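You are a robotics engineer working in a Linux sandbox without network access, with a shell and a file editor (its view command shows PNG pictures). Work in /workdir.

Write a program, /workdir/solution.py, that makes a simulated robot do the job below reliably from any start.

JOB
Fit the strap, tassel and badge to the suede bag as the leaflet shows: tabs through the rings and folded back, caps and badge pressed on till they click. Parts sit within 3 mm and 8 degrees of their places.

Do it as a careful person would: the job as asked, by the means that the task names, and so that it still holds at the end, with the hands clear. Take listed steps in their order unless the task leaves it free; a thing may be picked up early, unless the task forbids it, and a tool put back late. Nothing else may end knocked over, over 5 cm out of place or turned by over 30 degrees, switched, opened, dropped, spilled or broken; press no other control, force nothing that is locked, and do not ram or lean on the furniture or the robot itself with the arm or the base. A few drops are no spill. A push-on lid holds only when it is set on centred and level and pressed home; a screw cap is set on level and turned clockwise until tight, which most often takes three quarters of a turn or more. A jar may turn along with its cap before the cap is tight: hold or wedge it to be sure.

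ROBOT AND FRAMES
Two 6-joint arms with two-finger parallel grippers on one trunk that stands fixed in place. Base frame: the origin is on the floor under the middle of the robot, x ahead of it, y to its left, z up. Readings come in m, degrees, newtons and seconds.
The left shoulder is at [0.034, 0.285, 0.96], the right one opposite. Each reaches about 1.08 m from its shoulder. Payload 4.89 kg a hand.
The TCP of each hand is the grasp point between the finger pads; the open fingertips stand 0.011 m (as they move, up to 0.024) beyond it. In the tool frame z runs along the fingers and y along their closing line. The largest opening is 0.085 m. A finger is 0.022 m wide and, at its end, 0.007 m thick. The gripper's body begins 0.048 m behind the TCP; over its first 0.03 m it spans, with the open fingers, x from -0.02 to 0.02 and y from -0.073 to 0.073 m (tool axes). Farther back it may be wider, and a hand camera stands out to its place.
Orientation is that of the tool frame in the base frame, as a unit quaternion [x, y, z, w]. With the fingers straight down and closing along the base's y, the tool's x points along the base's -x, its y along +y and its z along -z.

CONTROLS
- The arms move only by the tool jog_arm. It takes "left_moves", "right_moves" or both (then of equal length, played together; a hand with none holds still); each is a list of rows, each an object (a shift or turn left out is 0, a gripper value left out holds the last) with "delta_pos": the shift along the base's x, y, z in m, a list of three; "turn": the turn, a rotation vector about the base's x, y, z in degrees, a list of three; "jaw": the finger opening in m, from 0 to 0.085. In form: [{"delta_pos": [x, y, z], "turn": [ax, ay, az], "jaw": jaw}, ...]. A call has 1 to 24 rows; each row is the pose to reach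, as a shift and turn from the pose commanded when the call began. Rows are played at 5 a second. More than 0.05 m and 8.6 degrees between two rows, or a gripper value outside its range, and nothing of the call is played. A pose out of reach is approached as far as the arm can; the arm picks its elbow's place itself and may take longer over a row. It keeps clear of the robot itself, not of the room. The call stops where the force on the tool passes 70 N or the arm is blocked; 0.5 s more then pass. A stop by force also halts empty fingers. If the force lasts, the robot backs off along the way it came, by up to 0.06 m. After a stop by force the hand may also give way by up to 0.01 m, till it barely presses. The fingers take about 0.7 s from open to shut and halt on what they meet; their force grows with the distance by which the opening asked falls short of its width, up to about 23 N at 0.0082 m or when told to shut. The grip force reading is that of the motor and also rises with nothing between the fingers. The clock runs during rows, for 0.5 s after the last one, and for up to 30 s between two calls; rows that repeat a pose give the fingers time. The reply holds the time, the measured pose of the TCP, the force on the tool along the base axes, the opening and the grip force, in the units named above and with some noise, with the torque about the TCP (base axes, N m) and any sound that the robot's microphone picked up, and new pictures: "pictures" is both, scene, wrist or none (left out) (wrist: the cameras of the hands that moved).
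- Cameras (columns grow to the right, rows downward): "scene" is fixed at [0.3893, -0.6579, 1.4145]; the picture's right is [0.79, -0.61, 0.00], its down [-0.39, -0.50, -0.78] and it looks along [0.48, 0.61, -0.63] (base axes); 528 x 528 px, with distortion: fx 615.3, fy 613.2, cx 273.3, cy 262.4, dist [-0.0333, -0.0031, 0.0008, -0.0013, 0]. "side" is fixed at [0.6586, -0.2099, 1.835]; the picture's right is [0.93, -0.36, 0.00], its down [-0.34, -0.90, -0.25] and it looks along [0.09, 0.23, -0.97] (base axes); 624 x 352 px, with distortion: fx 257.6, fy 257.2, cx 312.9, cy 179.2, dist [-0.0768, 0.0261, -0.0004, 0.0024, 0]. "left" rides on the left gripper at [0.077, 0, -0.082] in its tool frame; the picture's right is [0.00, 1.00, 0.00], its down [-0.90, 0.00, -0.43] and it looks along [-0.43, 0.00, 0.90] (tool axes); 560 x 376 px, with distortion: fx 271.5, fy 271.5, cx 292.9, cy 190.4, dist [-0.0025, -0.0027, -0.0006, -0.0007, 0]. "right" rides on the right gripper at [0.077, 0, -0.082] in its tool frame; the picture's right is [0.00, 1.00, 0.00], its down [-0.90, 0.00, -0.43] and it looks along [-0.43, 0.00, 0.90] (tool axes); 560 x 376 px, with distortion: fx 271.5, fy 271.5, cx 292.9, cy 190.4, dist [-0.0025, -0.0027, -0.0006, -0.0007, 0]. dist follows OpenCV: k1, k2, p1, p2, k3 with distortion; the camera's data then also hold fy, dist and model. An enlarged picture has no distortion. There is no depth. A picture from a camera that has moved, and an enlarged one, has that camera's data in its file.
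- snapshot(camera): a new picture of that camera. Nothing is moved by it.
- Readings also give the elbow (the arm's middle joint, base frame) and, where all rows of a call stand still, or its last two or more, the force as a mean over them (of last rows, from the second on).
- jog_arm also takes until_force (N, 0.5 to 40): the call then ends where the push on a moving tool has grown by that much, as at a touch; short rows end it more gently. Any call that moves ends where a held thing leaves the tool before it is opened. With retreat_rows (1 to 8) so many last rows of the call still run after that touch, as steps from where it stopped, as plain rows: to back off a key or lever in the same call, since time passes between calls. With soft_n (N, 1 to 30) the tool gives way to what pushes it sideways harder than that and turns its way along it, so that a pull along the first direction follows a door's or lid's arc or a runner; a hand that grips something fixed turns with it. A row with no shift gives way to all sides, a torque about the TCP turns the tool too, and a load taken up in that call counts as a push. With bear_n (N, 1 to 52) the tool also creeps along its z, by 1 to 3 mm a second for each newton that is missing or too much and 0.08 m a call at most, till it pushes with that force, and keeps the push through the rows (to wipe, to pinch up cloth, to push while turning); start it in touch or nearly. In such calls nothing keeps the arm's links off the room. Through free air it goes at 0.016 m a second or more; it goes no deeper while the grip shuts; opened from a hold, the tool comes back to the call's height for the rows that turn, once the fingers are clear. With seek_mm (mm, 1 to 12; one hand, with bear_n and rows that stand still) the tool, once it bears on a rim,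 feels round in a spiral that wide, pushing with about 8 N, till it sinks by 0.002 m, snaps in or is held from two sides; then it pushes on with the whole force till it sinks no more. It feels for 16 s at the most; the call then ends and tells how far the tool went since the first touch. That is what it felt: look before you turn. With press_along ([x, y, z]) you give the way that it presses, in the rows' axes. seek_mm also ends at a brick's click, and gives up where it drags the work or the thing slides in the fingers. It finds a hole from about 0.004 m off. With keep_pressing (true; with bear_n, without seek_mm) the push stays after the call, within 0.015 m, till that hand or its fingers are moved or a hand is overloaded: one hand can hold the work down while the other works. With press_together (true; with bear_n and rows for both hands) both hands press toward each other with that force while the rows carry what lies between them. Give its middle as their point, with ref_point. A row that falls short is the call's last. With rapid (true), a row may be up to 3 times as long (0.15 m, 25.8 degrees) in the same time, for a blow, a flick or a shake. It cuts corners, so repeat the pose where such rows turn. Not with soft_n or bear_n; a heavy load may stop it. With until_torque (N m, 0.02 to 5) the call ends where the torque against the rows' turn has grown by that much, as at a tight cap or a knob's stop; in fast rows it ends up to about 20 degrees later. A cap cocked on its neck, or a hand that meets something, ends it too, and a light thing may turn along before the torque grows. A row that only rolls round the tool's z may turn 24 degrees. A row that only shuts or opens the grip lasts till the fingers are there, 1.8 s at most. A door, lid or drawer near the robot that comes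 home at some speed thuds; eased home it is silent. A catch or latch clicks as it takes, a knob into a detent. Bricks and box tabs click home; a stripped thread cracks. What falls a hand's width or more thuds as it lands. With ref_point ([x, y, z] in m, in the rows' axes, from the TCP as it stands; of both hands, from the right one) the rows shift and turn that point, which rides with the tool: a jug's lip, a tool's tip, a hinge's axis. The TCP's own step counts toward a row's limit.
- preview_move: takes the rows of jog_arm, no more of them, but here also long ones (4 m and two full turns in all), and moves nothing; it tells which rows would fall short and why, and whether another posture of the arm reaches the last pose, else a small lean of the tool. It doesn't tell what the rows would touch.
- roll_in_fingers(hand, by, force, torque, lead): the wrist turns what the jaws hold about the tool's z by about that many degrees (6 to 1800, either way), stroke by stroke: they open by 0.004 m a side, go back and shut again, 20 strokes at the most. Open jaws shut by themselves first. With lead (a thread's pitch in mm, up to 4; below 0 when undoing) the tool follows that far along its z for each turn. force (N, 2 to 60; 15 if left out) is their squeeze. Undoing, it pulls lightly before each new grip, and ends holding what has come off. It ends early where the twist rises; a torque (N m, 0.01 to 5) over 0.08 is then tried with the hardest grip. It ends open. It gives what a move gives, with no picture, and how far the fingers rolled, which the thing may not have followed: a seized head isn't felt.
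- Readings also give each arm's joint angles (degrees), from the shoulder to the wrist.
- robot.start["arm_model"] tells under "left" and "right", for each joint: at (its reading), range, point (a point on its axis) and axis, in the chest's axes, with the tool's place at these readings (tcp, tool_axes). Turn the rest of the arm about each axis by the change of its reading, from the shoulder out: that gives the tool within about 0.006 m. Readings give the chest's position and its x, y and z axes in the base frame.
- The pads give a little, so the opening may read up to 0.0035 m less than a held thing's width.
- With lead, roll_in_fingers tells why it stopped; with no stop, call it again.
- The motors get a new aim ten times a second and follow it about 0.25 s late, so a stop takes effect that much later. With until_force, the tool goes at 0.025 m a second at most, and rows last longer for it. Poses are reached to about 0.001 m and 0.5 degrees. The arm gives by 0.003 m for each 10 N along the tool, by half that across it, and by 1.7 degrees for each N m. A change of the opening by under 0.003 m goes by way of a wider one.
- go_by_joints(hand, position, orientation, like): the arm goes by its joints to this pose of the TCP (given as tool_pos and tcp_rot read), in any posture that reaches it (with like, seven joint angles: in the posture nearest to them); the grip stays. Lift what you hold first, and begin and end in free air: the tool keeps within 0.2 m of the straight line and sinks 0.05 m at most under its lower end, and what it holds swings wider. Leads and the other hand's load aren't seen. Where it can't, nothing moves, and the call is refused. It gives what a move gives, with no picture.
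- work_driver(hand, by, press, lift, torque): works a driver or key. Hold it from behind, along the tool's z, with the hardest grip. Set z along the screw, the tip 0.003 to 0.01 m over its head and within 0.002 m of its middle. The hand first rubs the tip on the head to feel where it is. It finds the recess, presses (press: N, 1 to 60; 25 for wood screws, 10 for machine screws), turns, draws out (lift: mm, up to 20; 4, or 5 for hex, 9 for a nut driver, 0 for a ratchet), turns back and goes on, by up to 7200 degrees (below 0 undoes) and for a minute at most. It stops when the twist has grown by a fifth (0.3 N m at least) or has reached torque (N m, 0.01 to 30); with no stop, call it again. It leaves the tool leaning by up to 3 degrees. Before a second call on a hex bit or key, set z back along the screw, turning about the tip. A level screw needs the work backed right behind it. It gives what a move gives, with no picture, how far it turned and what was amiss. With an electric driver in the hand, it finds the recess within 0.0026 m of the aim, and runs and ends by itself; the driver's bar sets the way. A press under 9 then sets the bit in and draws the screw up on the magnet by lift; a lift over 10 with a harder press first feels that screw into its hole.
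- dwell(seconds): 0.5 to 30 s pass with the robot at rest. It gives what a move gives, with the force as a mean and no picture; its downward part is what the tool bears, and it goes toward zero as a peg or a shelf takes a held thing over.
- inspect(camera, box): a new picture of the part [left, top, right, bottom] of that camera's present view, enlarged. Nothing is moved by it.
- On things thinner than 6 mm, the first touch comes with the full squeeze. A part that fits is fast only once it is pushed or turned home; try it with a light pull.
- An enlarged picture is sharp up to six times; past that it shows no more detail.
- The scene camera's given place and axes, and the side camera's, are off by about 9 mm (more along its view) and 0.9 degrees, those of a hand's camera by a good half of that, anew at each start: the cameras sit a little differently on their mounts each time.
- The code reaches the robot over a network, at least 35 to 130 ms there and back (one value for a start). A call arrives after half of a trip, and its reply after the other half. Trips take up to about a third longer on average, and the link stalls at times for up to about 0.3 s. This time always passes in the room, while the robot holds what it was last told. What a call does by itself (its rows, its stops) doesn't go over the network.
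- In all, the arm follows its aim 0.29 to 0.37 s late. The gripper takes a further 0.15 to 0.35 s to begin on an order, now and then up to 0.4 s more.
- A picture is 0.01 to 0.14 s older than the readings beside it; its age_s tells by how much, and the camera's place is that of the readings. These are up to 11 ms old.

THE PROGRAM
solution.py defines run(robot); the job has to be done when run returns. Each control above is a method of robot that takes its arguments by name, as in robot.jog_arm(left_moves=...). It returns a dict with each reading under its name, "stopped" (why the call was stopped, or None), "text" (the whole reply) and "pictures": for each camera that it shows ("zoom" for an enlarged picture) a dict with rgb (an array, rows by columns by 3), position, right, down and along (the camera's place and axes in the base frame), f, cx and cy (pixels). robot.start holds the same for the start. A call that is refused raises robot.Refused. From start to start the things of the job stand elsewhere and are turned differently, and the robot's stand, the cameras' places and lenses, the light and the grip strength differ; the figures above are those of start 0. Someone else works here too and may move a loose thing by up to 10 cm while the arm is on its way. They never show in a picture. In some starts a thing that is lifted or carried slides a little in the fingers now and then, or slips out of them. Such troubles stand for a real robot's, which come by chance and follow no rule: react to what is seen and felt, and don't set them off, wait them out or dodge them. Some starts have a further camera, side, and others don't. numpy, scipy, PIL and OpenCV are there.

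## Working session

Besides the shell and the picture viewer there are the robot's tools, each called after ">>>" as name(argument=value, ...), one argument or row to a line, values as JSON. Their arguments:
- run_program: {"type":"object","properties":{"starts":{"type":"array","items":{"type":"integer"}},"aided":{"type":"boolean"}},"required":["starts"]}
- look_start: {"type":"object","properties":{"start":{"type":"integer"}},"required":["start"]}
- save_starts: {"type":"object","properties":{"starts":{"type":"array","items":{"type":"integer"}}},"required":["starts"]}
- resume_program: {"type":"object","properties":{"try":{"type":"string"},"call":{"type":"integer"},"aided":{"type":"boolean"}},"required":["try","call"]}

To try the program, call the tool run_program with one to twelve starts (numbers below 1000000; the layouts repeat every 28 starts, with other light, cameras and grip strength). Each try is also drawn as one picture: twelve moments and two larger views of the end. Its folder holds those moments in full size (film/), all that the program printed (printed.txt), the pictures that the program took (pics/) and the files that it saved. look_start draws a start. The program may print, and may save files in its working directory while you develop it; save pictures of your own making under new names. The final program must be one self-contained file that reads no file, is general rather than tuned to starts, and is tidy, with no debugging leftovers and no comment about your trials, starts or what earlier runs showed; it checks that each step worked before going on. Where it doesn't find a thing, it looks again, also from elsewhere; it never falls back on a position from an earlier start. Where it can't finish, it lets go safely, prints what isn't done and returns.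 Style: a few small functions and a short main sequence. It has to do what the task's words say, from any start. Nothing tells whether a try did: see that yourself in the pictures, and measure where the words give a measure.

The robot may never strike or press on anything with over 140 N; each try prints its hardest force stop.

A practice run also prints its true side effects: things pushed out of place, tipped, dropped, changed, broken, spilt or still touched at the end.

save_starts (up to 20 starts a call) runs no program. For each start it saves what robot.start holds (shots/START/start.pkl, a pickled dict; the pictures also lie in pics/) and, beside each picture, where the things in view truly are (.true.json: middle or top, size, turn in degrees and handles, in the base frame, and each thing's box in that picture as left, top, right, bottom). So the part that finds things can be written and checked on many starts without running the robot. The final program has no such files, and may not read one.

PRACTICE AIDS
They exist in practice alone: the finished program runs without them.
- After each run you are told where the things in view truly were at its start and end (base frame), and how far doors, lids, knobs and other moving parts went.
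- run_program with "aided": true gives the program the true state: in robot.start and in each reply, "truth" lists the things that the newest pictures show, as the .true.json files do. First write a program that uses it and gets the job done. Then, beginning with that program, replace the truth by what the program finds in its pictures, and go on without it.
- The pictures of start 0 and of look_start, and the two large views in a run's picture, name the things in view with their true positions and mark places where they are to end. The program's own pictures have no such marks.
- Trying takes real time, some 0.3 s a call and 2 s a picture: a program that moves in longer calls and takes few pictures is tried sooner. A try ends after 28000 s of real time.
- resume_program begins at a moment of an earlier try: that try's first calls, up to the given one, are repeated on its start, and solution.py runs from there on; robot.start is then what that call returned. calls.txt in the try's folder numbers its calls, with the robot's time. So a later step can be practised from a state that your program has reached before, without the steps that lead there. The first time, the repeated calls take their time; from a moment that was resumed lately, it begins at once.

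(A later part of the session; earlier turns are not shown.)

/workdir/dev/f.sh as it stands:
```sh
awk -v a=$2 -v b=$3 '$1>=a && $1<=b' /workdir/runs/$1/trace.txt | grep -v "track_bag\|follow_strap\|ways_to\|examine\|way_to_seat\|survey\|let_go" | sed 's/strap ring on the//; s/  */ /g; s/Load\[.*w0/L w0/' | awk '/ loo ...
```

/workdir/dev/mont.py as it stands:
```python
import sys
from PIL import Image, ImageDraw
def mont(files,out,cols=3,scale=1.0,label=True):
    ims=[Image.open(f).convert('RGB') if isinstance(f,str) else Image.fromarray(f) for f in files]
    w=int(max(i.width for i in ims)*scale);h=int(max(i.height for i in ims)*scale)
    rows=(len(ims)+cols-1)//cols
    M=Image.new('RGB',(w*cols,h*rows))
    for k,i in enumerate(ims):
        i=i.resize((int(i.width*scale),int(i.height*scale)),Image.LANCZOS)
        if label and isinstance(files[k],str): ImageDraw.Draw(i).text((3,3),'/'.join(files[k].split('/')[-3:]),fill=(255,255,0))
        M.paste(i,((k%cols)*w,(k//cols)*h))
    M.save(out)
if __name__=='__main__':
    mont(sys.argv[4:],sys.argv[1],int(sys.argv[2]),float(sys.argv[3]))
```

>>> run_program(
  starts=[46,93,90,47,48,64,65,69,70,74],
  aided=true,
)

```text
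start 46: the program ran to its end; ended at 663 s after 404 calls; force stops 0; side effects: none; picture: runs/028_start46/film.png
truly, at the start (base frame, m): tan suede bag middle [0.765, 0.051, 0.775], turned 168.0 degrees; red tassel middle [0.709, -0.37, 0.756], turned 5.0 degrees; strap ring middle [0.815, 0.498, 0.745], turned -93.0 degrees; strap ring middle [0.696, 0.353, 0.745], turned -37.0 degrees; rivet cap middle [0.936, -0.205, 0.745], turned 85.0 degrees; rivet cap middle [0.74, -0.452, 0.745], turned 164.0 degrees; rivet cap middle [0.606, -0.289, 0.745], turned -142.0 degrees; rivet cap middle [0.831, -0.475, 0.745], turned -12.0 degrees; rivet cap middle [0.599, -0.167, 0.745], turned -84.0 degrees; brass badge middle [0.796, -0.327, 0.761], turned -76.0 degrees; middle leather tab middle [0.76, 0.027, 0.821], turned to -0.0 degrees (shut 90.0, open 0.0); right leather tab middle [0.662, 0.0, 0.831], turned to 0.0 degrees (shut 90.0, open 0.0); rivet board middle [0.772, -0.282, 0.749], turned -76.0 degrees; left leather tab middle [0.838, -0.037, 0.831], turned to 0.0 degrees (shut 90.0, open 0.0); looped shoulder strap middle [0.86, 0.447, 0.75], its own corners [[0.83, 0.485, 0.745], [0.696, 0.373, 0.745], [0.715, 0.359, 0.746], [0.831, 0.509, 0.745]], 84% lying open
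truly, at the end (base frame, m): tan suede bag middle [0.746, 0.058, 0.775], turned -1.0 degrees; red tassel middle [0.745, 0.046, 0.803], turned 180.0 degrees; strap ring middle [0.657, 0.157, 0.801], turned -1.0 degrees; strap ring middle [0.838, 0.152, 0.801], turned -3.0 degrees; rivet cap middle [0.657, 0.109, 0.81], turned 117.0 degrees; rivet cap middle [0.657, 0.087, 0.81], turned -116.0 degrees; rivet cap middle [0.747, 0.106, 0.81], turned -117.0 degrees; rivet cap middle [0.837, 0.106, 0.81], turned 32.0 degrees; rivet cap middle [0.837, 0.084, 0.81], turned -34.0 degrees; brass badge middle [0.82, 0.015, 0.8], turned -1.0 degrees; looped shoulder strap middle [0.751, 0.285, 0.77], its own corners [[0.669, 0.173, 0.8], [0.827, 0.169, 0.8], [0.851, 0.168, 0.8], [0.645, 0.173, 0.8]], 98% lying open
truly, parts that move: middle leather tab turns from 90 (shut) to 0 (open) degrees: -0 at the start, -0.5 to 90 on the way, 90 at the end; right leather tab turns from 90 (shut) to 0 (open) degrees: 0 at the start, 0 to 90 on the way, 90 at the end; left leather tab turns from 90 (shut) to 0 (open) degrees: 0 at the start, 0 to 90 on the way, 90 at the end
[185 t322] press on cap 1 of the right-hand tab: the cap slipped out of the fingers
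[365 t599] press on the badge: the badge slipped out of the fingers
[404 t663] Strap, tassel and badge are fitted.
[404 t663] real 499 pics 137

start 93: the program ran to its end; ended at 700 s after 455 calls; force stops 0; side effects: none; picture: runs/028_start93/film.png
truly, at the start (base frame, m): tan suede bag middle [0.858, -0.072, 0.775], turned -151.0 degrees; red tassel middle [0.723, -0.536, 0.756], turned -112.0 degrees; strap ring middle [0.649, 0.312, 0.746], turned -73.0 degrees; strap ring middle [0.676, 0.252, 0.745], turned 84.0 degrees; rivet cap middle [0.683, -0.422, 0.754], turned -62.0 degrees; rivet cap middle [0.852, -0.368, 0.754], turned -175.0 degrees; rivet cap middle [0.967, -0.335, 0.745], turned 140.0 degrees; rivet cap middle [0.694, -0.303, 0.745], turned 96.0 degrees; rivet cap middle [0.822, -0.299, 0.745], turned -156.0 degrees; brass badge middle [0.825, -0.489, 0.761], turned -81.0 degrees; right leather tab middle [0.813, -0.177, 0.831], turned to 0.0 degrees (shut 90.0, open 0.0); rivet board middle [0.805, -0.441, 0.749], turned -81.0 degrees; looped shoulder strap middle [0.594, 0.273, 0.657], its own corners [[0.637, 0.296, 0.746], [0.659, 0.241, 0.745], [0.661, 0.265, 0.746], [0.63, 0.318, 0.746]], 55% lying open; middle leather tab middle [0.87, -0.093, 0.821], turned to -0.0 degrees (shut 90.0, open 0.0)
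truly, at the end (base frame, m): tan suede bag middle [0.778, 0.005, 0.775], turned 0.0 degrees; red tassel middle [0.777, -0.007, 0.803], turned -180.0 degrees; strap ring middle [0.687, 0.102, 0.801], turned 0.0 degrees; strap ring middle [0.868, 0.102, 0.801], turned -2.0 degrees; rivet cap middle [0.688, 0.055, 0.81], turned -3.0 degrees; rivet cap middle [0.778, 0.053, 0.81], turned -113.0 degrees; rivet cap middle [0.868, 0.032, 0.81], turned -172.0 degrees; rivet cap middle [0.868, 0.054, 0.81], turned 124.0 degrees; rivet cap middle [0.688, 0.033, 0.81], turned -101.0 degrees; brass badge middle [0.852, -0.037, 0.8], turned -1.0 degrees
truly, parts that move: right leather tab turns from 90 (shut) to 0 (open) degrees: 0 at the start, 0 to 90 on the way, 90 at the end; middle leather tab turns from 90 (shut) to 0 (open) degrees: -0 at the start, -15.2 to 90 on the way, 90 at the end; left leather tab turns from 90 (shut) to 0 (open) degrees: 0 at the start, 0 to 90 on the way, 90 at the end
[455 t700] Strap, tassel and badge are fitted.
[455 t700] real 560 pics 136

start 90: the program ran to its end; ended at 666 s after 402 calls; force stops 0; side effects: none; picture: runs/028_start90/film.png
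truly, at the start (base frame, m): tan suede bag middle [0.866, -0.186, 0.775], turned -64.0 degrees; red tassel middle [0.724, -0.584, 0.756], turned 59.0 degrees; strap ring middle [0.83, 0.244, 0.745], turned -102.0 degrees; strap ring middle [0.713, 0.077, 0.745], turned 74.0 degrees; rivet cap middle [0.745, -0.467, 0.754], turned 71.0 degrees; rivet cap middle [0.807, -0.44, 0.754], turned -160.0 degrees; rivet cap middle [0.856, -0.383, 0.747], turned -166.0 degrees; rivet cap middle [0.924, -0.55, 0.745], turned 152.0 degrees; rivet cap middle [0.597, -0.319, 0.745], turned -115.0 degrees; brass badge middle [0.811, -0.581, 0.761], turned -77.0 degrees; looped shoulder strap middle [0.745, 0.192, 0.757], its own corners [[0.843, 0.229, 0.745], [0.695, 0.07, 0.745], [0.701, 0.093, 0.745], [0.848, 0.253, 0.745]], 99% lying open; left leather tab middle [0.889, -0.074, 0.831], turned to 0.0 degrees (shut 90.0, open 0.0); middle leather tab middle [0.888, -0.175, 0.821], turned to -0.0 degrees (shut 90.0, open 0.0); rivet board middle [0.788, -0.535, 0.749], turned -77.0 degrees
truly, at the end (base frame, m): tan suede bag middle [0.736, -0.084, 0.775], turned 0.0 degrees; red tassel middle [0.736, -0.096, 0.803], turned 179.0 degrees; strap ring middle [0.648, 0.013, 0.801], turned 2.0 degrees; strap ring middle [0.827, 0.013, 0.801], turned -3.0 degrees; rivet cap middle [0.826, -0.057, 0.81], turned 130.0 degrees; rivet cap middle [0.826, -0.035, 0.81], turned -130.0 degrees; rivet cap middle [0.646, -0.056, 0.81], turned -63.0 degrees; rivet cap middle [0.736, -0.035, 0.81], turned -175.0 degrees; rivet cap middle [0.646, -0.034, 0.81], turned -91.0 degrees; brass badge middle [0.811, -0.126, 0.8], turned -1.0 degrees
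truly, parts that move: left leather tab turns from 90 (shut) to 0 (open) degrees: 0 at the start, 0 to 90 on the way, 89.9 at the end; middle leather tab turns from 90 (shut) to 0 (open) degrees: -0 at the start, -0.1 to 90 on the way, 90 at the end; right leather tab turns from 90 (shut) to 0 (open) degrees: 0 at the start, 0 to 90 on the way, 90 at the end
[402 t666] Strap, tassel and badge are fitted.
[402 t666] real 521 pics 137

start 47: the program ran to its end; ended at 726 s after 471 calls; force stops 0; side effects: none; picture: runs/028_start47/film.png
truly, at the start (base frame, m): tan suede bag middle [0.844, 0.136, 0.775], turned -169.0 degrees; red tassel middle [0.783, -0.055, 0.747], turned -89.0 degrees; strap ring middle [0.741, 0.538, 0.756], turned 61.0 degrees; strap ring middle [0.7, 0.41, 0.745], turned -113.0 degrees; rivet cap middle [0.78, -0.334, 0.745], turned -159.0 degrees; rivet cap middle [0.8, -0.153, 0.754], turned 29.0 degrees; rivet cap middle [0.867, -0.241, 0.745], turned -127.0 degrees; rivet cap middle [0.661, -0.206, 0.754], turned -34.0 degrees; rivet cap middle [0.772, -0.369, 0.745], turned -19.0 degrees; brass badge middle [0.747, -0.256, 0.761], turned -91.0 degrees; right leather tab middle [0.769, 0.05, 0.831], turned to 0.0 degrees (shut 90.0, open 0.0); middle leather tab middle [0.849, 0.112, 0.821], turned to -0.0 degrees (shut 90.0, open 0.0); rivet board middle [0.736, -0.206, 0.749], turned -91.0 degrees; left leather tab middle [0.945, 0.083, 0.831], turned to 0.0 degrees (shut 90.0, open 0.0); looped shoulder strap middle [0.839, 0.419, 0.752], its own corners [[0.746, 0.524, 0.743], [0.72, 0.415, 0.746], [0.71, 0.393, 0.746], [0.744, 0.521, 0.766]], 75% lying open
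truly, at the end (base frame, m): tan suede bag middle [0.715, 0.115, 0.775], turned 1.0 degrees; red tassel middle [0.716, 0.104, 0.803], turned -179.0 degrees; strap ring middle [0.626, 0.211, 0.801], turned 1.0 degrees; strap ring middle [0.805, 0.214, 0.801], turned -1.0 degrees; rivet cap middle [0.805, 0.144, 0.81], turned -111.0 degrees; rivet cap middle [0.715, 0.163, 0.81], turned 60.0 degrees; rivet cap middle [0.625, 0.163, 0.81], turned -102.0 degrees; rivet cap middle [0.805, 0.166, 0.81], turned 2.0 degrees; rivet cap middle [0.625, 0.141, 0.811], turned 64.0 degrees; brass badge middle [0.791, 0.074, 0.8], turned 0.0 degrees; looped shoulder strap middle [0.713, 0.342, 0.767], its own corners [[0.638, 0.227, 0.8], [0.793, 0.23, 0.8], [0.817, 0.229, 0.8], [0.614, 0.227, 0.8]], 95% lying open; left leather tab middle [0.625, 0.156, 0.803], turned to 90.0 degrees (shut 90.0, open 0.0); middle leather tab middle [0.715, 0.158, 0.803], turned to 90.0 degrees (shut 90.0, open 0.0)
truly, parts that move: right leather tab turns from 90 (shut) to 0 (open) degrees: 0 at the start, 0 to 90 on the way, 90 at the end; middle leather tab turns from 90 (shut) to 0 (open) degrees: -0 at the start, -0.7 to 90 on the way, 90 at the end; left leather tab turns from 90 (shut) to 0 (open) degrees: 0 at the start, 0 to 90 on the way, 90 at the end
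[386 t605] press on the badge: the badge slipped out of the fingers
[471 t726] Strap, tassel and badge are fitted.
[471 t726] real 568 pics 148

start 48: the program ran to its end; ended at 647 s after 387 calls; force stops 0; side effects: none; picture: runs/028_start48/film.png
truly, at the start (base frame, m): tan suede bag middle [0.867, -0.11, 0.775], turned -95.0 degrees; red tassel middle [0.777, -0.53, 0.756], turned -105.0 degrees; strap ring middle [0.784, 0.279, 0.745], turned -119.0 degrees; strap ring middle [0.755, 0.131, 0.745], turned -28.0 degrees; rivet cap middle [0.758, -0.351, 0.745], turned 32.0 degrees; rivet cap middle [1.009, -0.38, 0.745], turned -79.0 degrees; rivet cap middle [0.975, -0.299, 0.745], turned 69.0 degrees; rivet cap middle [0.711, -0.103, 0.745], turned 79.0 degrees; rivet cap middle [0.725, -0.308, 0.745], turned -20.0 degrees; brass badge middle [0.868, -0.504, 0.761], turned -86.0 degrees; rivet board middle [0.853, -0.455, 0.749], turned -86.0 degrees; looped shoulder strap middle [0.86, 0.194, 0.75], its own corners [[0.792, 0.261, 0.746], [0.752, 0.15, 0.745], [0.773, 0.139, 0.746], [0.804, 0.282, 0.746]], 81% lying open
truly, at the end (base frame, m): tan suede bag middle [0.789, -0.069, 0.775], turned 21.0 degrees; red tassel middle [0.793, -0.08, 0.803], turned -159.0 degrees; strap ring middle [0.67, -0.011, 0.801], turned 22.0 degrees; strap ring middle [0.84, 0.053, 0.801], turned 18.0 degrees; rivet cap middle [0.687, -0.055, 0.81], turned 50.0 degrees; rivet cap middle [0.695, -0.076, 0.81], turned -119.0 degrees; rivet cap middle [0.855, 0.009, 0.81], turned 107.0 degrees; rivet cap middle [0.863, -0.011, 0.81], turned 129.0 degrees; rivet cap middle [0.772, -0.024, 0.81], turned 44.0 degrees; brass badge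 middle [0.874, -0.081, 0.8], turned 21.0 degrees
truly, parts that move: middle leather tab turns from 90 (shut) to 0 (open) degrees: -0 at the start, -0.5 to 90 on the way, 90 at the end; left leather tab turns from 90 (shut) to 0 (open) degrees: 0 at the start, 0 to 90 on the way, 90 at the end; right leather tab turns from 90 (shut) to 0 (open) degrees: 0 at the start, 0 to 90 on the way, 89.9 at the end
[323 t544] press on the cap of the middle tab: the cap is no longer where it was
[387 t646] Strap, tassel and badge are fitted.
[387 t646] real 503 pics 135

start 64: the program ran to its end; ended at 900 s after 537 calls; force stops 0; side effects: none; picture: runs/028_start64/film.png
truly, at the start (base frame, m): tan suede bag middle [0.851, 0.073, 0.775], turned 178.0 degrees; red tassel middle [0.652, -0.214, 0.756], turned 108.0 degrees; strap ring middle [0.75, 0.505, 0.745], turned 159.0 degrees; strap ring middle [0.661, 0.3, 0.745], turned -166.0 degrees; rivet cap middle [0.894, -0.103, 0.745], turned -77.0 degrees; rivet cap middle [0.923, -0.151, 0.745], turned -171.0 degrees; rivet cap middle [0.852, -0.171, 0.754], turned 109.0 degrees; rivet cap middle [0.881, -0.357, 0.745], turned -46.0 degrees; rivet cap middle [0.695, -0.285, 0.754], turned -67.0 degrees; brass badge middle [0.756, -0.234, 0.761], turned -82.0 degrees; looped shoulder strap middle [0.691, 0.293, 0.76], its own corners [[0.733, 0.494, 0.745], [0.677, 0.288, 0.746], [0.653, 0.282, 0.746], [0.755, 0.485, 0.745]], 79% lying open; rivet board middle [0.737, -0.186, 0.749], turned -82.0 degrees; right leather tab middle [0.758, 0.006, 0.831], turned to -0.0 degrees (shut 90.0, open 0.0); middle leather tab middle [0.85, 0.049, 0.821], turned to 0.0 degrees (shut 90.0, open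 0.0)
truly, at the end (base frame, m): tan suede bag middle [0.74, 0.077, 0.775], turned 0.0 degrees; red tassel middle [0.741, 0.065, 0.803], turned 179.0 degrees; strap ring middle [0.649, 0.174, 0.801], turned 0.0 degrees; strap ring middle [0.83, 0.172, 0.801], turned -4.0 degrees; rivet cap middle [0.65, 0.104, 0.81], turned -11.0 degrees; rivet cap middle [0.83, 0.126, 0.81], turned -140.0 degrees; rivet cap middle [0.74, 0.125, 0.81], turned 113.0 degrees; rivet cap middle [0.65, 0.126, 0.81], turned 17.0 degrees; rivet cap middle [0.83, 0.104, 0.81], turned -90.0 degrees; brass badge middle [0.815, 0.035, 0.8], turned 0.0 degrees; looped shoulder strap middle [0.742, 0.304, 0.769], its own corners [[0.661, 0.19, 0.8], [0.819, 0.189, 0.8], [0.843, 0.188, 0.8], [0.637, 0.19, 0.8]], 100% lying open; left leather tab middle [0.65, 0.119, 0.803], turned to 90.0 degrees (shut 90.0, open 0.0)
truly, parts that move: right leather tab turns from 90 (shut) to 0 (open) degrees: -0 at the start, -0 to 90 on the way, 89.9 at the end; middle leather tab turns from 90 (shut) to 0 (open) degrees: 0 at the start, -0.5 to 90 on the way, 90 at the end; left leather tab turns from 90 (shut) to 0 (open) degrees: -0 at the start, -0 to 90 on the way, 90 at the end
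[123 t204] hang the strap: the strap ring is no longer where it was
[154 t264] hang the strap: the strap ring is no longer where it was
[231 t382] hang the strap: no loose strap ring is to be seen
[537 t900] Strap, tassel and badge are fitted.
[537 t900] real 745 pics 196

start 65: the program ran to its end; ended at 707 s after 430 calls; force stops 0; side effects: none; picture: runs/028_start65/film.png
truly, at the start (base frame, m): tan suede bag middle [0.858, -0.072, 0.775], turned -151.0 degrees; red tassel middle [0.723, -0.536, 0.756], turned -112.0 degrees; strap ring middle [0.649, 0.312, 0.746], turned -73.0 degrees; strap ring middle [0.676, 0.252, 0.745], turned 84.0 degrees; rivet cap middle [0.683, -0.422, 0.754], turned -62.0 degrees; rivet cap middle [0.852, -0.368, 0.754], turned -175.0 degrees; rivet cap middle [0.967, -0.335, 0.745], turned 140.0 degrees; rivet cap middle [0.694, -0.303, 0.745], turned 96.0 degrees; rivet cap middle [0.822, -0.299, 0.745], turned -156.0 degrees; brass badge middle [0.825, -0.489, 0.761], turned -81.0 degrees; right leather tab middle [0.813, -0.177, 0.831], turned to 0.0 degrees (shut 90.0, open 0.0); rivet board middle [0.805, -0.441, 0.749], turned -81.0 degrees; middle leather tab middle [0.87, -0.093, 0.821], turned to -0.0 degrees (shut 90.0, open 0.0); looped shoulder strap middle [0.592, 0.272, 0.658], its own corners [[0.637, 0.296, 0.746], [0.659, 0.241, 0.745], [0.661, 0.265, 0.746], [0.63, 0.318, 0.746]], 55% lying open; left leather tab middle [0.971, -0.091, 0.831], turned to 0.0 degrees (shut 90.0, open 0.0)
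truly, at the end (base frame, m): tan suede bag middle [0.762, 0.03, 0.775], turned 1.0 degrees; red tassel middle [0.762, 0.02, 0.803], turned -179.0 degrees; strap ring middle [0.671, 0.125, 0.801], turned 2.0 degrees; strap ring middle [0.851, 0.129, 0.801], turned -1.0 degrees; rivet cap middle [0.672, 0.057, 0.81], turned 35.0 degrees; rivet cap middle [0.761, 0.079, 0.81], turned -125.0 degrees; rivet cap middle [0.851, 0.081, 0.81], turned 179.0 degrees; rivet cap middle [0.671, 0.079, 0.81], turned 158.0 degrees; rivet cap middle [0.851, 0.059, 0.81], turned -103.0 degrees; brass badge middle [0.837, -0.01, 0.8], turned 1.0 degrees; looped shoulder strap middle [0.76, 0.259, 0.769], its own corners [[0.683, 0.142, 0.8], [0.839, 0.145, 0.8], [0.863, 0.145, 0.8], [0.659, 0.141, 0.8]], 98% lying open
truly, parts that move: right leather tab turns from 90 (shut) to 0 (open) degrees: 0 at the start, 0 to 90 on the way, 90 at the end; middle leather tab turns from 90 (shut) to 0 (open) degrees: -0 at the start, -15.1 to 90 on the way, 90 at the end; left leather tab turns from 90 (shut) to 0 (open) degrees: 0 at the start, 0 to 90 on the way, 89.9 at the end
[220 t394] press on cap 1 of the right-hand tab: the cap slipped out of the fingers
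[390 t644] press on the badge: the badge slipped out of the fingers
[430 t707] Strap, tassel and badge are fitted.
[430 t707] real 551 pics 143

start 69: the program ran to its end; ended at 801 s after 476 calls; force stops 0; side effects: none; picture: runs/028_start69/film.png
truly, at the start (base frame, m): tan suede bag middle [0.779, -0.132, 0.775], turned -5.0 degrees; red tassel middle [0.613, -0.496, 0.747], turned -143.0 degrees; strap ring middle [0.745, 0.264, 0.745], turned -111.0 degrees; strap ring middle [0.63, 0.175, 0.756], turned 17.0 degrees; rivet cap middle [0.915, -0.53, 0.745], turned -115.0 degrees; rivet cap middle [0.77, -0.665, 0.745], turned -9.0 degrees; rivet cap middle [0.843, -0.385, 0.745], turned 152.0 degrees; rivet cap middle [0.631, -0.571, 0.745], turned -67.0 degrees; rivet cap middle [0.749, -0.453, 0.754], turned -9.0 degrees; brass badge middle [0.78, -0.57, 0.761], turned -90.0 degrees; left leather tab middle [0.695, -0.055, 0.831], turned to 0.0 degrees (shut 90.0, open 0.0); rivet board middle [0.768, -0.52, 0.749], turned -90.0 degrees; middle leather tab middle [0.781, -0.108, 0.821], turned to -0.0 degrees (shut 90.0, open 0.0); looped shoulder strap middle [0.78, 0.147, 0.749], its own corners [[0.755, 0.247, 0.745], [0.625, 0.158, 0.766], [0.631, 0.16, 0.743], [0.764, 0.27, 0.745]], 91% lying open; right leather tab middle [0.875, -0.069, 0.831], turned to 0.0 degrees (shut 90.0, open 0.0)
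truly, at the end (base frame, m): tan suede bag middle [0.721, -0.099, 0.775], turned 0.0 degrees; red tassel middle [0.721, -0.11, 0.803], turned 180.0 degrees; strap ring middle [0.631, -0.001, 0.801], turned 0.0 degrees; strap ring middle [0.812, -0.002, 0.801], turned -2.0 degrees; rivet cap middle [0.631, -0.071, 0.81], turned -21.0 degrees; rivet cap middle [0.811, -0.049, 0.81], turned 63.0 degrees; rivet cap middle [0.631, -0.049, 0.81], turned -169.0 degrees; rivet cap middle [0.721, -0.05, 0.81], turned -63.0 degrees; rivet cap middle [0.811, -0.071, 0.81], turned 67.0 degrees; brass badge middle [0.796, -0.14, 0.8], turned 0.0 degrees
truly, parts that move: left leather tab turns from 90 (shut) to 0 (open) degrees: 0 at the start, 0 to 90 on the way, 90 at the end; middle leather tab turns from 90 (shut) to 0 (open) degrees: -0 at the start, -1.2 to 90 on the way, 90 at the end; right leather tab turns from 90 (shut) to 0 (open) degrees: 0 at the start, 0 to 90 on the way, 89.9 at the end
[114 t198] hang the strap: the strap ring did not pass from hand to hand
[476 t800] Strap, tassel and badge are fitted.
[476 t800] real 664 pics 158

start 70: the program ran to its end; ended at 835 s after 533 calls; force stops 0; side effects: none; picture: runs/028_start70/film.png
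truly, at the start (base frame, m): tan suede bag middle [0.862, -0.067, 0.775], turned 3.0 degrees; red tassel middle [0.765, -0.529, 0.747], turned -85.0 degrees; strap ring middle [0.668, 0.304, 0.745], turned -63.0 degrees; strap ring middle [0.665, 0.144, 0.746], turned -94.0 degrees; rivet cap middle [0.947, -0.426, 0.754], turned 40.0 degrees; rivet cap middle [0.931, -0.246, 0.745], turned -79.0 degrees; rivet cap middle [0.893, -0.256, 0.745], turned 69.0 degrees; rivet cap middle [0.748, -0.449, 0.754], turned -19.0 degrees; brass badge middle [0.845, -0.414, 0.761], turned -91.0 degrees; left leather tab middle [0.769, -0.001, 0.831], turned to 0.0 degrees (shut 90.0, open 0.0); looped shoulder strap middle [0.615, 0.244, 0.699], its own corners [[0.688, 0.301, 0.745], [0.649, 0.157, 0.746], [0.648, 0.133, 0.746], [0.677, 0.322, 0.745]], 68% lying open; rivet board middle [0.833, -0.364, 0.749], turned -91.0 degrees; middle leather tab middle [0.861, -0.043, 0.821], turned to -0.0 degrees (shut 90.0, open 0.0); right leather tab middle [0.948, 0.007, 0.831], turned to 0.0 degrees (shut 90.0, open 0.0)
truly, at the end (base frame, m): tan suede bag middle [0.773, -0.018, 0.775], turned 1.0 degrees; red tassel middle [0.774, -0.03, 0.803], turned -179.0 degrees; strap ring middle [0.681, 0.078, 0.801], turned 3.0 degrees; strap ring middle [0.863, 0.08, 0.801], turned -2.0 degrees; rivet cap middle [0.683, 0.008, 0.81], turned 109.0 degrees; rivet cap middle [0.773, 0.03, 0.81], turned 84.0 degrees; rivet cap middle [0.683, 0.03, 0.81], turned -167.0 degrees; rivet cap middle [0.863, 0.032, 0.81], turned 39.0 degrees; rivet cap middle [0.863, 0.01, 0.81], turned 65.0 degrees; brass badge middle [0.849, -0.059, 0.8], turned 1.0 degrees
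truly, parts that move: left leather tab turns from 90 (shut) to 0 (open) degrees: 0 at the start, 0 to 90 on the way, 90 at the end; middle leather tab turns from 90 (shut) to 0 (open) degrees: -0 at the start, -0.5 to 90 on the way, 90 at the end; right leather tab turns from 90 (shut) to 0 (open) degrees: 0 at the start, 0 to 90 on the way, 90 at the end
[169 t268] hang the strap: no loose strap ring is to be seen
[437 t687] hang the tassel: the tassel is no longer where it was
[533 t835] Strap, tassel and badge are fitted.
[533 t835] real 693 pics 187

start 74: the program ran to its end; ended at 604 s after 369 calls; force stops 0; side effects: none; picture: runs/028_start74/film.png
truly, at the start (base frame, m): tan suede bag middle [0.765, 0.051, 0.775], turned 168.0 degrees; red tassel middle [0.709, -0.37, 0.756], turned 5.0 degrees; strap ring middle [0.815, 0.498, 0.745], turned -93.0 degrees; strap ring middle [0.696, 0.353, 0.745], turned -37.0 degrees; rivet cap middle [0.936, -0.205, 0.745], turned 85.0 degrees; rivet cap middle [0.74, -0.452, 0.745], turned 164.0 degrees; rivet cap middle [0.606, -0.289, 0.745], turned -142.0 degrees; rivet cap middle [0.831, -0.475, 0.745], turned -12.0 degrees; rivet cap middle [0.599, -0.167, 0.745], turned -84.0 degrees; brass badge middle [0.796, -0.327, 0.761], turned -76.0 degrees; right leather tab middle [0.662, 0.0, 0.831], turned to 0.0 degrees (shut 90.0, open 0.0); middle leather tab middle [0.76, 0.027, 0.821], turned to -0.0 degrees (shut 90.0, open 0.0); rivet board middle [0.772, -0.282, 0.749], turned -76.0 degrees; left leather tab middle [0.838, -0.037, 0.831], turned to 0.0 degrees (shut 90.0, open 0.0)
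truly, at the end (base frame, m): tan suede bag middle [0.719, 0.105, 0.775], turned 1.0 degrees; red tassel middle [0.72, 0.094, 0.803], turned -178.0 degrees; strap ring middle [0.627, 0.2, 0.801], turned 1.0 degrees; strap ring middle [0.808, 0.203, 0.801], turned -3.0 degrees; rivet cap middle [0.809, 0.135, 0.81], turned 115.0 degrees; rivet cap middle [0.629, 0.131, 0.81], turned -102.0 degrees; rivet cap middle [0.628, 0.153, 0.81], turned -91.0 degrees; rivet cap middle [0.718, 0.154, 0.81], turned 36.0 degrees; rivet cap middle [0.808, 0.157, 0.81], turned -62.0 degrees; brass badge middle [0.795, 0.065, 0.8], turned 1.0 degrees; looped shoulder strap middle [0.717, 0.332, 0.769], its own corners [[0.638, 0.217, 0.8], [0.797, 0.22, 0.8], [0.821, 0.218, 0.8], [0.614, 0.216, 0.8]], 99% lying open; left leather tab middle [0.628, 0.146, 0.803], turned to 90.0 degrees (shut 90.0, open 0.0); middle leather tab middle [0.718, 0.148, 0.803], turned to 90.0 degrees (shut 90.0, open 0.0)
truly, parts that move: right leather tab turns from 90 (shut) to 0 (open) degrees: 0 at the start, 0 to 90 on the way, 89.9 at the end; middle leather tab turns from 90 (shut) to 0 (open) degrees: -0 at the start, -0.7 to 90 on the way, 90 at the end; left leather tab turns from 90 (shut) to 0 (open) degrees: 0 at the start, 0 to 90 on the way, 90 at the end
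[369 t604] Strap, tassel and badge are fitted.
[369 t604] real 464 pics 121
```

```bash
cd /workdir/dev; for r in 46 93 90 47 64 69; do grep -B1 "track_board" ../runs/028_start$r/trace.txt | grep -v "^--" | awk '/search/{s=$4} /track_board/{printf "%s%s,%s ", s,$5,$6} END{print ""}'; done; grep -E "press_on +TRUE|heard" ../runs/028_start47/trace.txt | cut -c1-230 | sed -n 1,16p
```

```text
0.48d(-0.4,-1.8 0.57d(-0.6,0.4 0.59d(-1.1,-0.1 0.52d(-0.4,-0.7 0.48d(-0.9,-1.0 0.51d(-0.7,-0.3 0.60d(-1.1,-0.1 
0.60d(-3.3,4.3 0.42d(-2.4,1.3 0.60d(-1.9,0.8 0.51d(-3.0,0.4 0.53d(-2.4,0.1 0.66d(-3.5,0.1 
0.58d(-1.2,0.6 0.57d(-0.9,-0.0 0.59d(-1.0,-0.3 0.64d(-0.9,-0.5 0.58d(-0.4,-0.4 0.57d(-0.7,-0.5 
0.59d(-0.8,1.3 0.52d(-1.9,-2.1 0.50d(-0.2,-2.3 0.51d(-2.1,0.8 0.65d(1.9,0.5 0.62d(0.7,-0.5 0.53d(-0.8,-0.1 0.61d(-0.2,-0.2 0.56d(-2.3,-1.2 
0.62d(-1.8,0.4 0.60d(0.5,-0.8 0.57d(-1.0,1.1 0.57d(-0.0,-0.9 0.43d(-1.1,-1.1 
0.66d(-2.5,-0.5 0.42d(-0.6,1.6 0.61d(-0.7,0.2 0.63d(-0.2,0.5 0.56d(0.1,0.1 0.56d(-0.3,-0.3 0.46d(0.6,0.4 0.62d(-0.4,-0.0 
155 t278    . l (806.0 153.0 828.8) F [0.7, -0.1, 5.7] w 0.0095 heard: click
160 t289    . l (626.9 152.1 828.6) F [0.2, -1.0, 2.3] w 0.008 heard: click stopped in row 23 (left hand): F
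202 t349    . l (627.1 153.9 828.8) F [0.3, 0.5, 1.0] w 0.0089 heard: click stopped in row 24 (left hand): F
225 t378   . r (805.4 166.3 831.9) F [0.2, 0.0, 1.0] w 0.0141 the right tool went since the first touch: [0.0007, -0.0009, -0.0041] heard: snap stopped in row 6 (right hand): it sank and bears again, or is held from two sides; the
227 t380  press_on  TRUE cap (90.2 54.5 14.0)y2t0
252 t414   . r (799.6 133.7 830.8) F [-1.9, -0.1, 15.2] w 0.0133 heard: snap
254 t417  press_on  TRUE cap (89.6 32.3 14.0)y-111t0; cap (89.5 54.3 14.0)y2t0
279 t454   . r (631.6 167.2 829.9) F [0.0, -0.2, 1.6] w 0.014 the right tool went since the first touch: [-0.0002, 0.0004, -0.001] heard: snap stopped in row 6 (right hand): it sank and bears again, or is held from two sides; the 
281 t456  press_on  TRUE cap (90.2 35.3 14.0)y-111t0; cap (-89.8 53.7 14.0)y-102t0; cap (90.2 57.3 14.0)y2t0
310 t496   . r (624.3 139.7 829.3) F [0.2, 0.1, -0.3] w 0.0245 heard: snap
311 t497  press_on  TRUE cap (90.1 35.4 14.0)y-111t0; cap (-89.9 54.1 14.0)y-102t0; cap (90.1 57.4 14.0)y2t0; cap (-89.9 32.1 15.0)y64t0
340 t543    . r (716.7 164.8 828.8) F [0.2, 1.0, 0.7] w 0.008 heard: click stopped in row 21 (right hand): F
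365 t576   . r (708.2 160.3 829.6) F [-0.2, -0.8, 0.1] w 0.0139 the right tool went since the first touch: [-0.0009, -0.0009, -0.0041] heard: snap stopped in row 6 (right hand): it sank and bears again, or is held from two sides; 
367 t579  press_on  TRUE cap (90.5 33.8 14.0)y-111t0; cap (0.5 52.5 14.0)y60t0; cap (-89.5 52.1 14.0)y-102t0; cap (90.4 55.8 14.0)y2t0; cap (-89.5 30.1 15.0)y64t0
459 t704   . r (790.2 74.4 823.0) F [-0.2, 0.3, -0.4] w 0.0179 the right tool went since the first touch: [-0.0005, -0.0003, -0.0007] heard: snap stopped in row 6 (right hand): it sank and bears again, or is held from two sides; t
461 t707  press_on  TRUE badge (75.3 -37.8 4.0)y0t0
```

```bash
cd /workdir/dev; sh f.sh 028_start64 100 215 150 | grep -v "way_to" | awk '!/fit_lying 0\.[01]/' | head -50; echo; sh f.sh 028_start69 96 116 150;  echo; sh f.sh 028_start70 60 150 150 | grep -v "way_to" | awk '!/fit_lying 0\.[01]/' | tail -24
```

```text
p48 106 t164 search 0.47 (738.9 71.4 796.0)y-0.2t0
106 t164 measure_fold 48.000 TRUE left leat 48.5; middle le -0.5; right lea 0.0
106 t164 search 0.48 (649.8 173.2 801.0)y4.4t10
106 t164 seat_error (0.4 0.2 0.0)y4.6t10 TRUE ring (-89.4 102.2 4.0)y4t10; ring (-100.8 194.1 -51.0)y-70t0; left leat 48.5; middle le -0.5; right lea 
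p49 p50 109 t168 fit_lying 0.318 (656.2 202.6 753.6)y8.2t152 TRUE d(-6.2 -28.6 46.4)y4.0t10
p51 110 t168 fit_lying 0.423 (636.3 267.5 751.0)y-69.0t135 TRUE d(2.7 -1.5 -6.0)y-70.0t0
p52 112 t173 fit_lying 0.420 (640.1 266.5 741.6)y-69.7t171 TRUE d(-1.1 -0.5 3.4)y-70.0t0
p53 114 t177 fit_lying 0.340 (639.3 266.4 743.6)y-69.9t173 TRUE d(-0.3 -0.4 1.4)y-70.0t0
p54 p55 p56 120 t188 read_strap right-hand tab (-417, '(-12.3 323.3 -41.1)') TRUE R
120 t188 > take left (639.3 266.4 743.6)y-69.9t173 L w0.024]
p57 123 t204 search 0.11 (639.0 265.9 743.6)y-69.9t173
123 t204 !! hang the strap: the strap ring is no longer where it was
p58 p59 p60 p61 131 t216 fit_lying 0.256 (670.0 194.7 753.0)y18.5t135 TRUE d(-20.0 -20.7 47.0)y4.0t10
p62 132 t216 fit_lying 0.251 (795.5 367.4 753.0)y-178.2t135 TRUE d(-156.5 -101.4 -8.0)y-70.0t0
p63 133 t216 fit_lying 0.380 (712.5 390.0 756.0)y-248.2t90 TRUE d(-73.5 -124.0 -11.0)y-70.0t0
p64 135 t220 fit_lying 0.264 (713.6 393.4 754.2)y-242.4t94 TRUE d(-74.6 -127.4 -9.2)y-70.0t0
p66 p67 140 t228 fit_lying 0.344 (658.2 202.2 746.0)y11.1t157 TRUE d(-8.2 -28.2 54.0)y4.0t10
p68 141 t228 fit_lying 0.434 (636.2 267.9 752.3)y-68.9t134 TRUE d(2.8 -1.9 -7.3)y-70.0t0
p69 143 t233 fit_lying 0.431 (639.9 266.2 742.8)y-69.8t170 TRUE d(-0.9 -0.2 2.2)y-70.0t0
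p70 145 t237 fit_lying 0.345 (640.1 266.2 742.0)y-69.9t172 TRUE d(-1.1 -0.2 3.0)y-70.0t0
p71 p72 p73 151 t248 read_strap right-hand tab (-416, '(-18.8 325.8 -40.2)') TRUE R
151 t248 > take left (640.1 266.2 742.0)y-69.9t172 L w0.024]
p74 154 t264 search 0.05 (643.2 263.2 742.0)y-69.2t172
154 t264 !! hang the strap: the strap ring is no longer where it was
p75 p76 p77 p78 162 t276 fit_lying 0.258 (670.0 194.6 753.0)y18.5t135 TRUE d(-20.0 -20.6 47.0)y4.0t10
p79 163 t276 fit_lying 0.311 (790.8 360.8 754.0)y-175.2t139 TRUE d(-151.8 -94.8 -9.0)y-70.0t0
p80 164 t276 fit_lying 0.438 (726.2 398.5 753.9)y-246.3t102 TRUE d(-87.2 -132.5 -8.9)y-70.0t0
p83 p84 171 t288 fit_lying 0.386 (656.6 202.7 752.9)y7.1t151 TRUE d(-6.6 -28.7 47.1)y4.0t10
p85 173 t293 fit_lying 0.244 (656.2 215.2 755.7)y12.7t111 TRUE d(-17.2 50.8 -10.7)y-70.0t0
p86 175 t296 fit_lying 0.234 (664.3 201.9 744.4)y16.6t159 TRUE d(-14.3 -27.9 55.6)y4.0t10
p87 p88 178 t300 fit_lying 0.370 (638.4 232.3 756.4)y3.0t92 TRUE d(0.6 33.7 -11.4)y-70.0t0
p89 179 t300 fit_lying 0.208 (646.5 288.3 756.0)y13.9t90 TRUE d(-7.5 -22.3 -11.0)y-70.0t0
p90 181 t304 fit_lying 0.284 (637.0 261.7 741.6)y-76.9t165 TRUE d(2.0 4.3 3.4)y-70.0t0
p92 p93 186 t312 fit_lying 0.224 (648.3 235.4 756.0)y-176.9t90 TRUE d(-9.3 30.6 -11.0)y-70.0t0
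p94 187 t312 fit_lying 0.287 (634.3 299.6 756.0)y-18.9t90 TRUE d(4.7 -33.6 -11.0)y-70.0t0
p95 188 t312 fit_lying 0.220 (759.0 308.3 755.0)y-41.4t47 TRUE d(-120.0 -42.3 -10.0)y-70.0t0
p96 189 t312 fit_lying 0.356 (658.7 284.0 756.0)y-69.3t108 TRUE d(-19.7 -18.0 -11.0)y-70.0t0
p97 191 t318 fit_lying 0.206 (643.7 318.6 757.3)y-184.0t105 TRUE d(-4.7 -52.6 -12.3)y-70.0t0
p99 p100 196 t327 fit_lying 0.258 (788.3 334.0 755.2)y-206.5t91 TRUE d(-149.3 -68.0 -10.2)y-70.0t0
p101 197 t327 fit_lying 0.241 (847.7 182.4 811.8)y-268.8t106 TRUE d(-197.7 -8.4 -11.8)y4.0t10
p102 198 t327 fit_lying 0.420 (808.5 184.2 810.9)y-263.0t109 TRUE d(-158.5 -10.2 -10.9)y4.0t10
p103 200 t331 fit_lying 0.242 (813.0 176.8 812.8)y-269.6t89 TRUE d(-163.0 -2.8 -12.8)y4.0t10
p105 204 t338 search 0.43 (738.6 71.3 796.0)y-0.3t0
204 t338 measure_fold 49.000 TRUE left leat 48.5; middle le -0.5; right lea 0.0
204 t338 search 0.44 (649.7 173.0 801.0)y4.3t10
204 t338 seat_error (0.6 0.1 0.0)y4.6t10 TRUE ring (-89.1 102.3 4.0)y4t10; ring (-100.5 194.2 -51.0)y-70t0; left leat 48.5; middle le -0.5; right lea 
204 t338 > take left (649.7 173.0 801.0)y4.3t10 L w0.024]
p106 206 t340 search 0.44 (650.0 173.2 801.0)y4.5t10
213 t349 . l (648.3 188.1 820.8) F [-0.4, 0.0, 0.1] w 0.0239
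213 t349 > shake_out left

p50 97 t161 read_strap right-hand tab (-89, '(44.2 126.0 4.6)') TRUE R
97 t161 way_to_roll L w0.004] (721.9 116.8 956.0)y-51.0t90 (721.9 116.8 956.0)y-51.0t25 
97 t161 > take left (629.4 177.0 754.0)y-177.1t104 L w0.011]
p51 99 t172 search 0.32 (630.6 179.9 754.0)y-178.1t104
104 t179 . l (627.2 157.7 770.0) F [-0.4, -0.3, 1.1] w 0.0114
104 t179 > roll_over right-hand tab
104 t179 way_to_roll L w0.004] (721.9 116.8 956.0)y-51.0t90 (721.9 116.8 956.0)y-51.0t25 
106 t187 > hand_over left right L w0.004]
p52 p53 109 t190 search 0.31 (708.3 106.3 961.7)y-50.6t90
112 t195 . r (677.9 84.3 975.5) F [0.3, 0.5, 0.2] w 0.0001
114 t198 !! hang the strap: the strap ring did not pass from hand to hand
116 t200 > lay_aside left
116 t200 > put_down left (718.0 146.0 764.9)y-48.6t90

99 t157 search 0.31 (15.5 -0.1 22.2)y-269.9t173
99 t157 search 0.32 (15.6 -0.1 22.2)y-269.6t172
99 t157 check_grip TRUE d(0.2 0.8 -0.2)y1.0t2
p52 109 t173 search 0.48 (773.4 -23.4 796.0)y0.8t0
109 t173 measure_fold 47.000 TRUE right lea 46.3; middle le -0.4; left leat 0.0
109 t173 search 0.41 (864.0 77.7 801.0)y-0.1t10
109 t173 seat_error (2.0 -1.3 0.0)y-0.9t10 TRUE ring (92.1 101.1 4.0)y-2t13; right lea 46.3; middle le -0.4; left leat 0.0
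p53 p54 112 t177 fit_lying 0.402 (900.9 95.5 744.4)y11.7t176 TRUE d(-36.9 -16.5 55.6)y-1.0t13
p57 p58 119 t188 fit_lying 0.365 (891.2 119.6 744.9)y19.3t169 TRUE d(-27.2 -40.6 55.1)y-1.0t13
p59 120 t188 fit_lying 0.293 (711.0 290.6 745.0)y-13.3t177 TRUE d(3.0 13.4 -0.0)y-14.0t0
p64 128 t202 fit_lying 0.213 (869.0 204.1 756.0)y30.8t90 TRUE d(-5.0 -125.1 44.0)y-1.0t13
p65 129 t202 fit_lying 0.213 (864.6 204.6 756.0)y-171.7t90 TRUE d(-0.6 -125.6 44.0)y-1.0t13
p66 130 t202 fit_lying 0.245 (716.4 275.6 753.6)y-77.6t130 TRUE d(-2.4 28.4 -8.6)y-14.0t0
p67 131 t202 fit_lying 0.243 (815.1 258.8 754.1)y66.8t69 TRUE d(-101.1 45.2 -9.1)y-14.0t0
p68 132 t202 fit_lying 0.244 (781.6 268.5 752.7)y62.6t64 TRUE d(-67.6 35.5 -7.7)y-14.0t0
p69 134 t209 fit_lying 0.213 (720.7 273.3 756.7)y66.2t88 TRUE d(-6.7 30.7 -11.7)y-14.0t0
p71 p72 139 t218 fit_lying 0.320 (794.7 265.0 756.0)y-113.4t90 TRUE d(-80.7 39.0 -11.0)y-14.0t0
p73 140 t218 fit_lying 0.280 (872.7 97.3 745.0)y3.0t180 TRUE d(-8.7 -18.3 55.0)y-1.0t13
p76 146 t229 search 0.49 (773.4 -23.5 796.0)y0.7t0
146 t229 measure_fold 46.000 TRUE right lea 46.3; middle le -0.4; left leat 0.0
146 t229 search 0.38 (864.1 77.6 801.0)y-0.1t10
146 t229 seat_error (1.9 -1.2 -0.0)y-0.7t10 TRUE ring (91.8 101.4 4.0)y-2t13; right lea 46.3; middle le -0.4; left leat 0.0
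146 t229 > take left (864.1 77.6 801.0)y-0.1t10 L w0.024]
p77 148 t230 search 0.32 (864.0 76.8 801.0)y-0.0t10
```

```bash
cd /workdir/dev; python rv.py 4 0.7 028_start64:49,52,53,57 028_start69:52,53 028_start70:53,57,59,60,61,63; sh f.sh 028_start47 303 311 170
```

```text
p102 303 t484 search 0.44 (-2.2 0.1 18.9)y-45.0t180
303 t484 search 0.44 (-2.2 0.1 18.9)y-45.0t179
303 t484 check_grip TRUE d(0.1 -0.5 1.0)y64.0t0
303 t484 search 0.51 (624.9 140.9 796.0)y-0.1t0
307 t489 aim 
308 t492 . r (624.5 139.8 829.6) F [2.6, -0.4, 0.0] w 0.0142
309 t494 . r (624.8 139.8 828.5) F [1.2, -3.9, 13.2] w 0.0142
310 t496 . r (624.3 139.7 829.3) F [0.2, 0.1, -0.3] w 0.0245 heard: snap
311 t497 press_on TRUE cap (90.1 35.4 14.0)y-111t0; cap (-89.9 54.1 14.0)y-102t0; cap (90.1 57.4 14.0)y2t0; cap (-89.9 32.1 15.0)y64t0
311 t497 ===== hang the tassel
```

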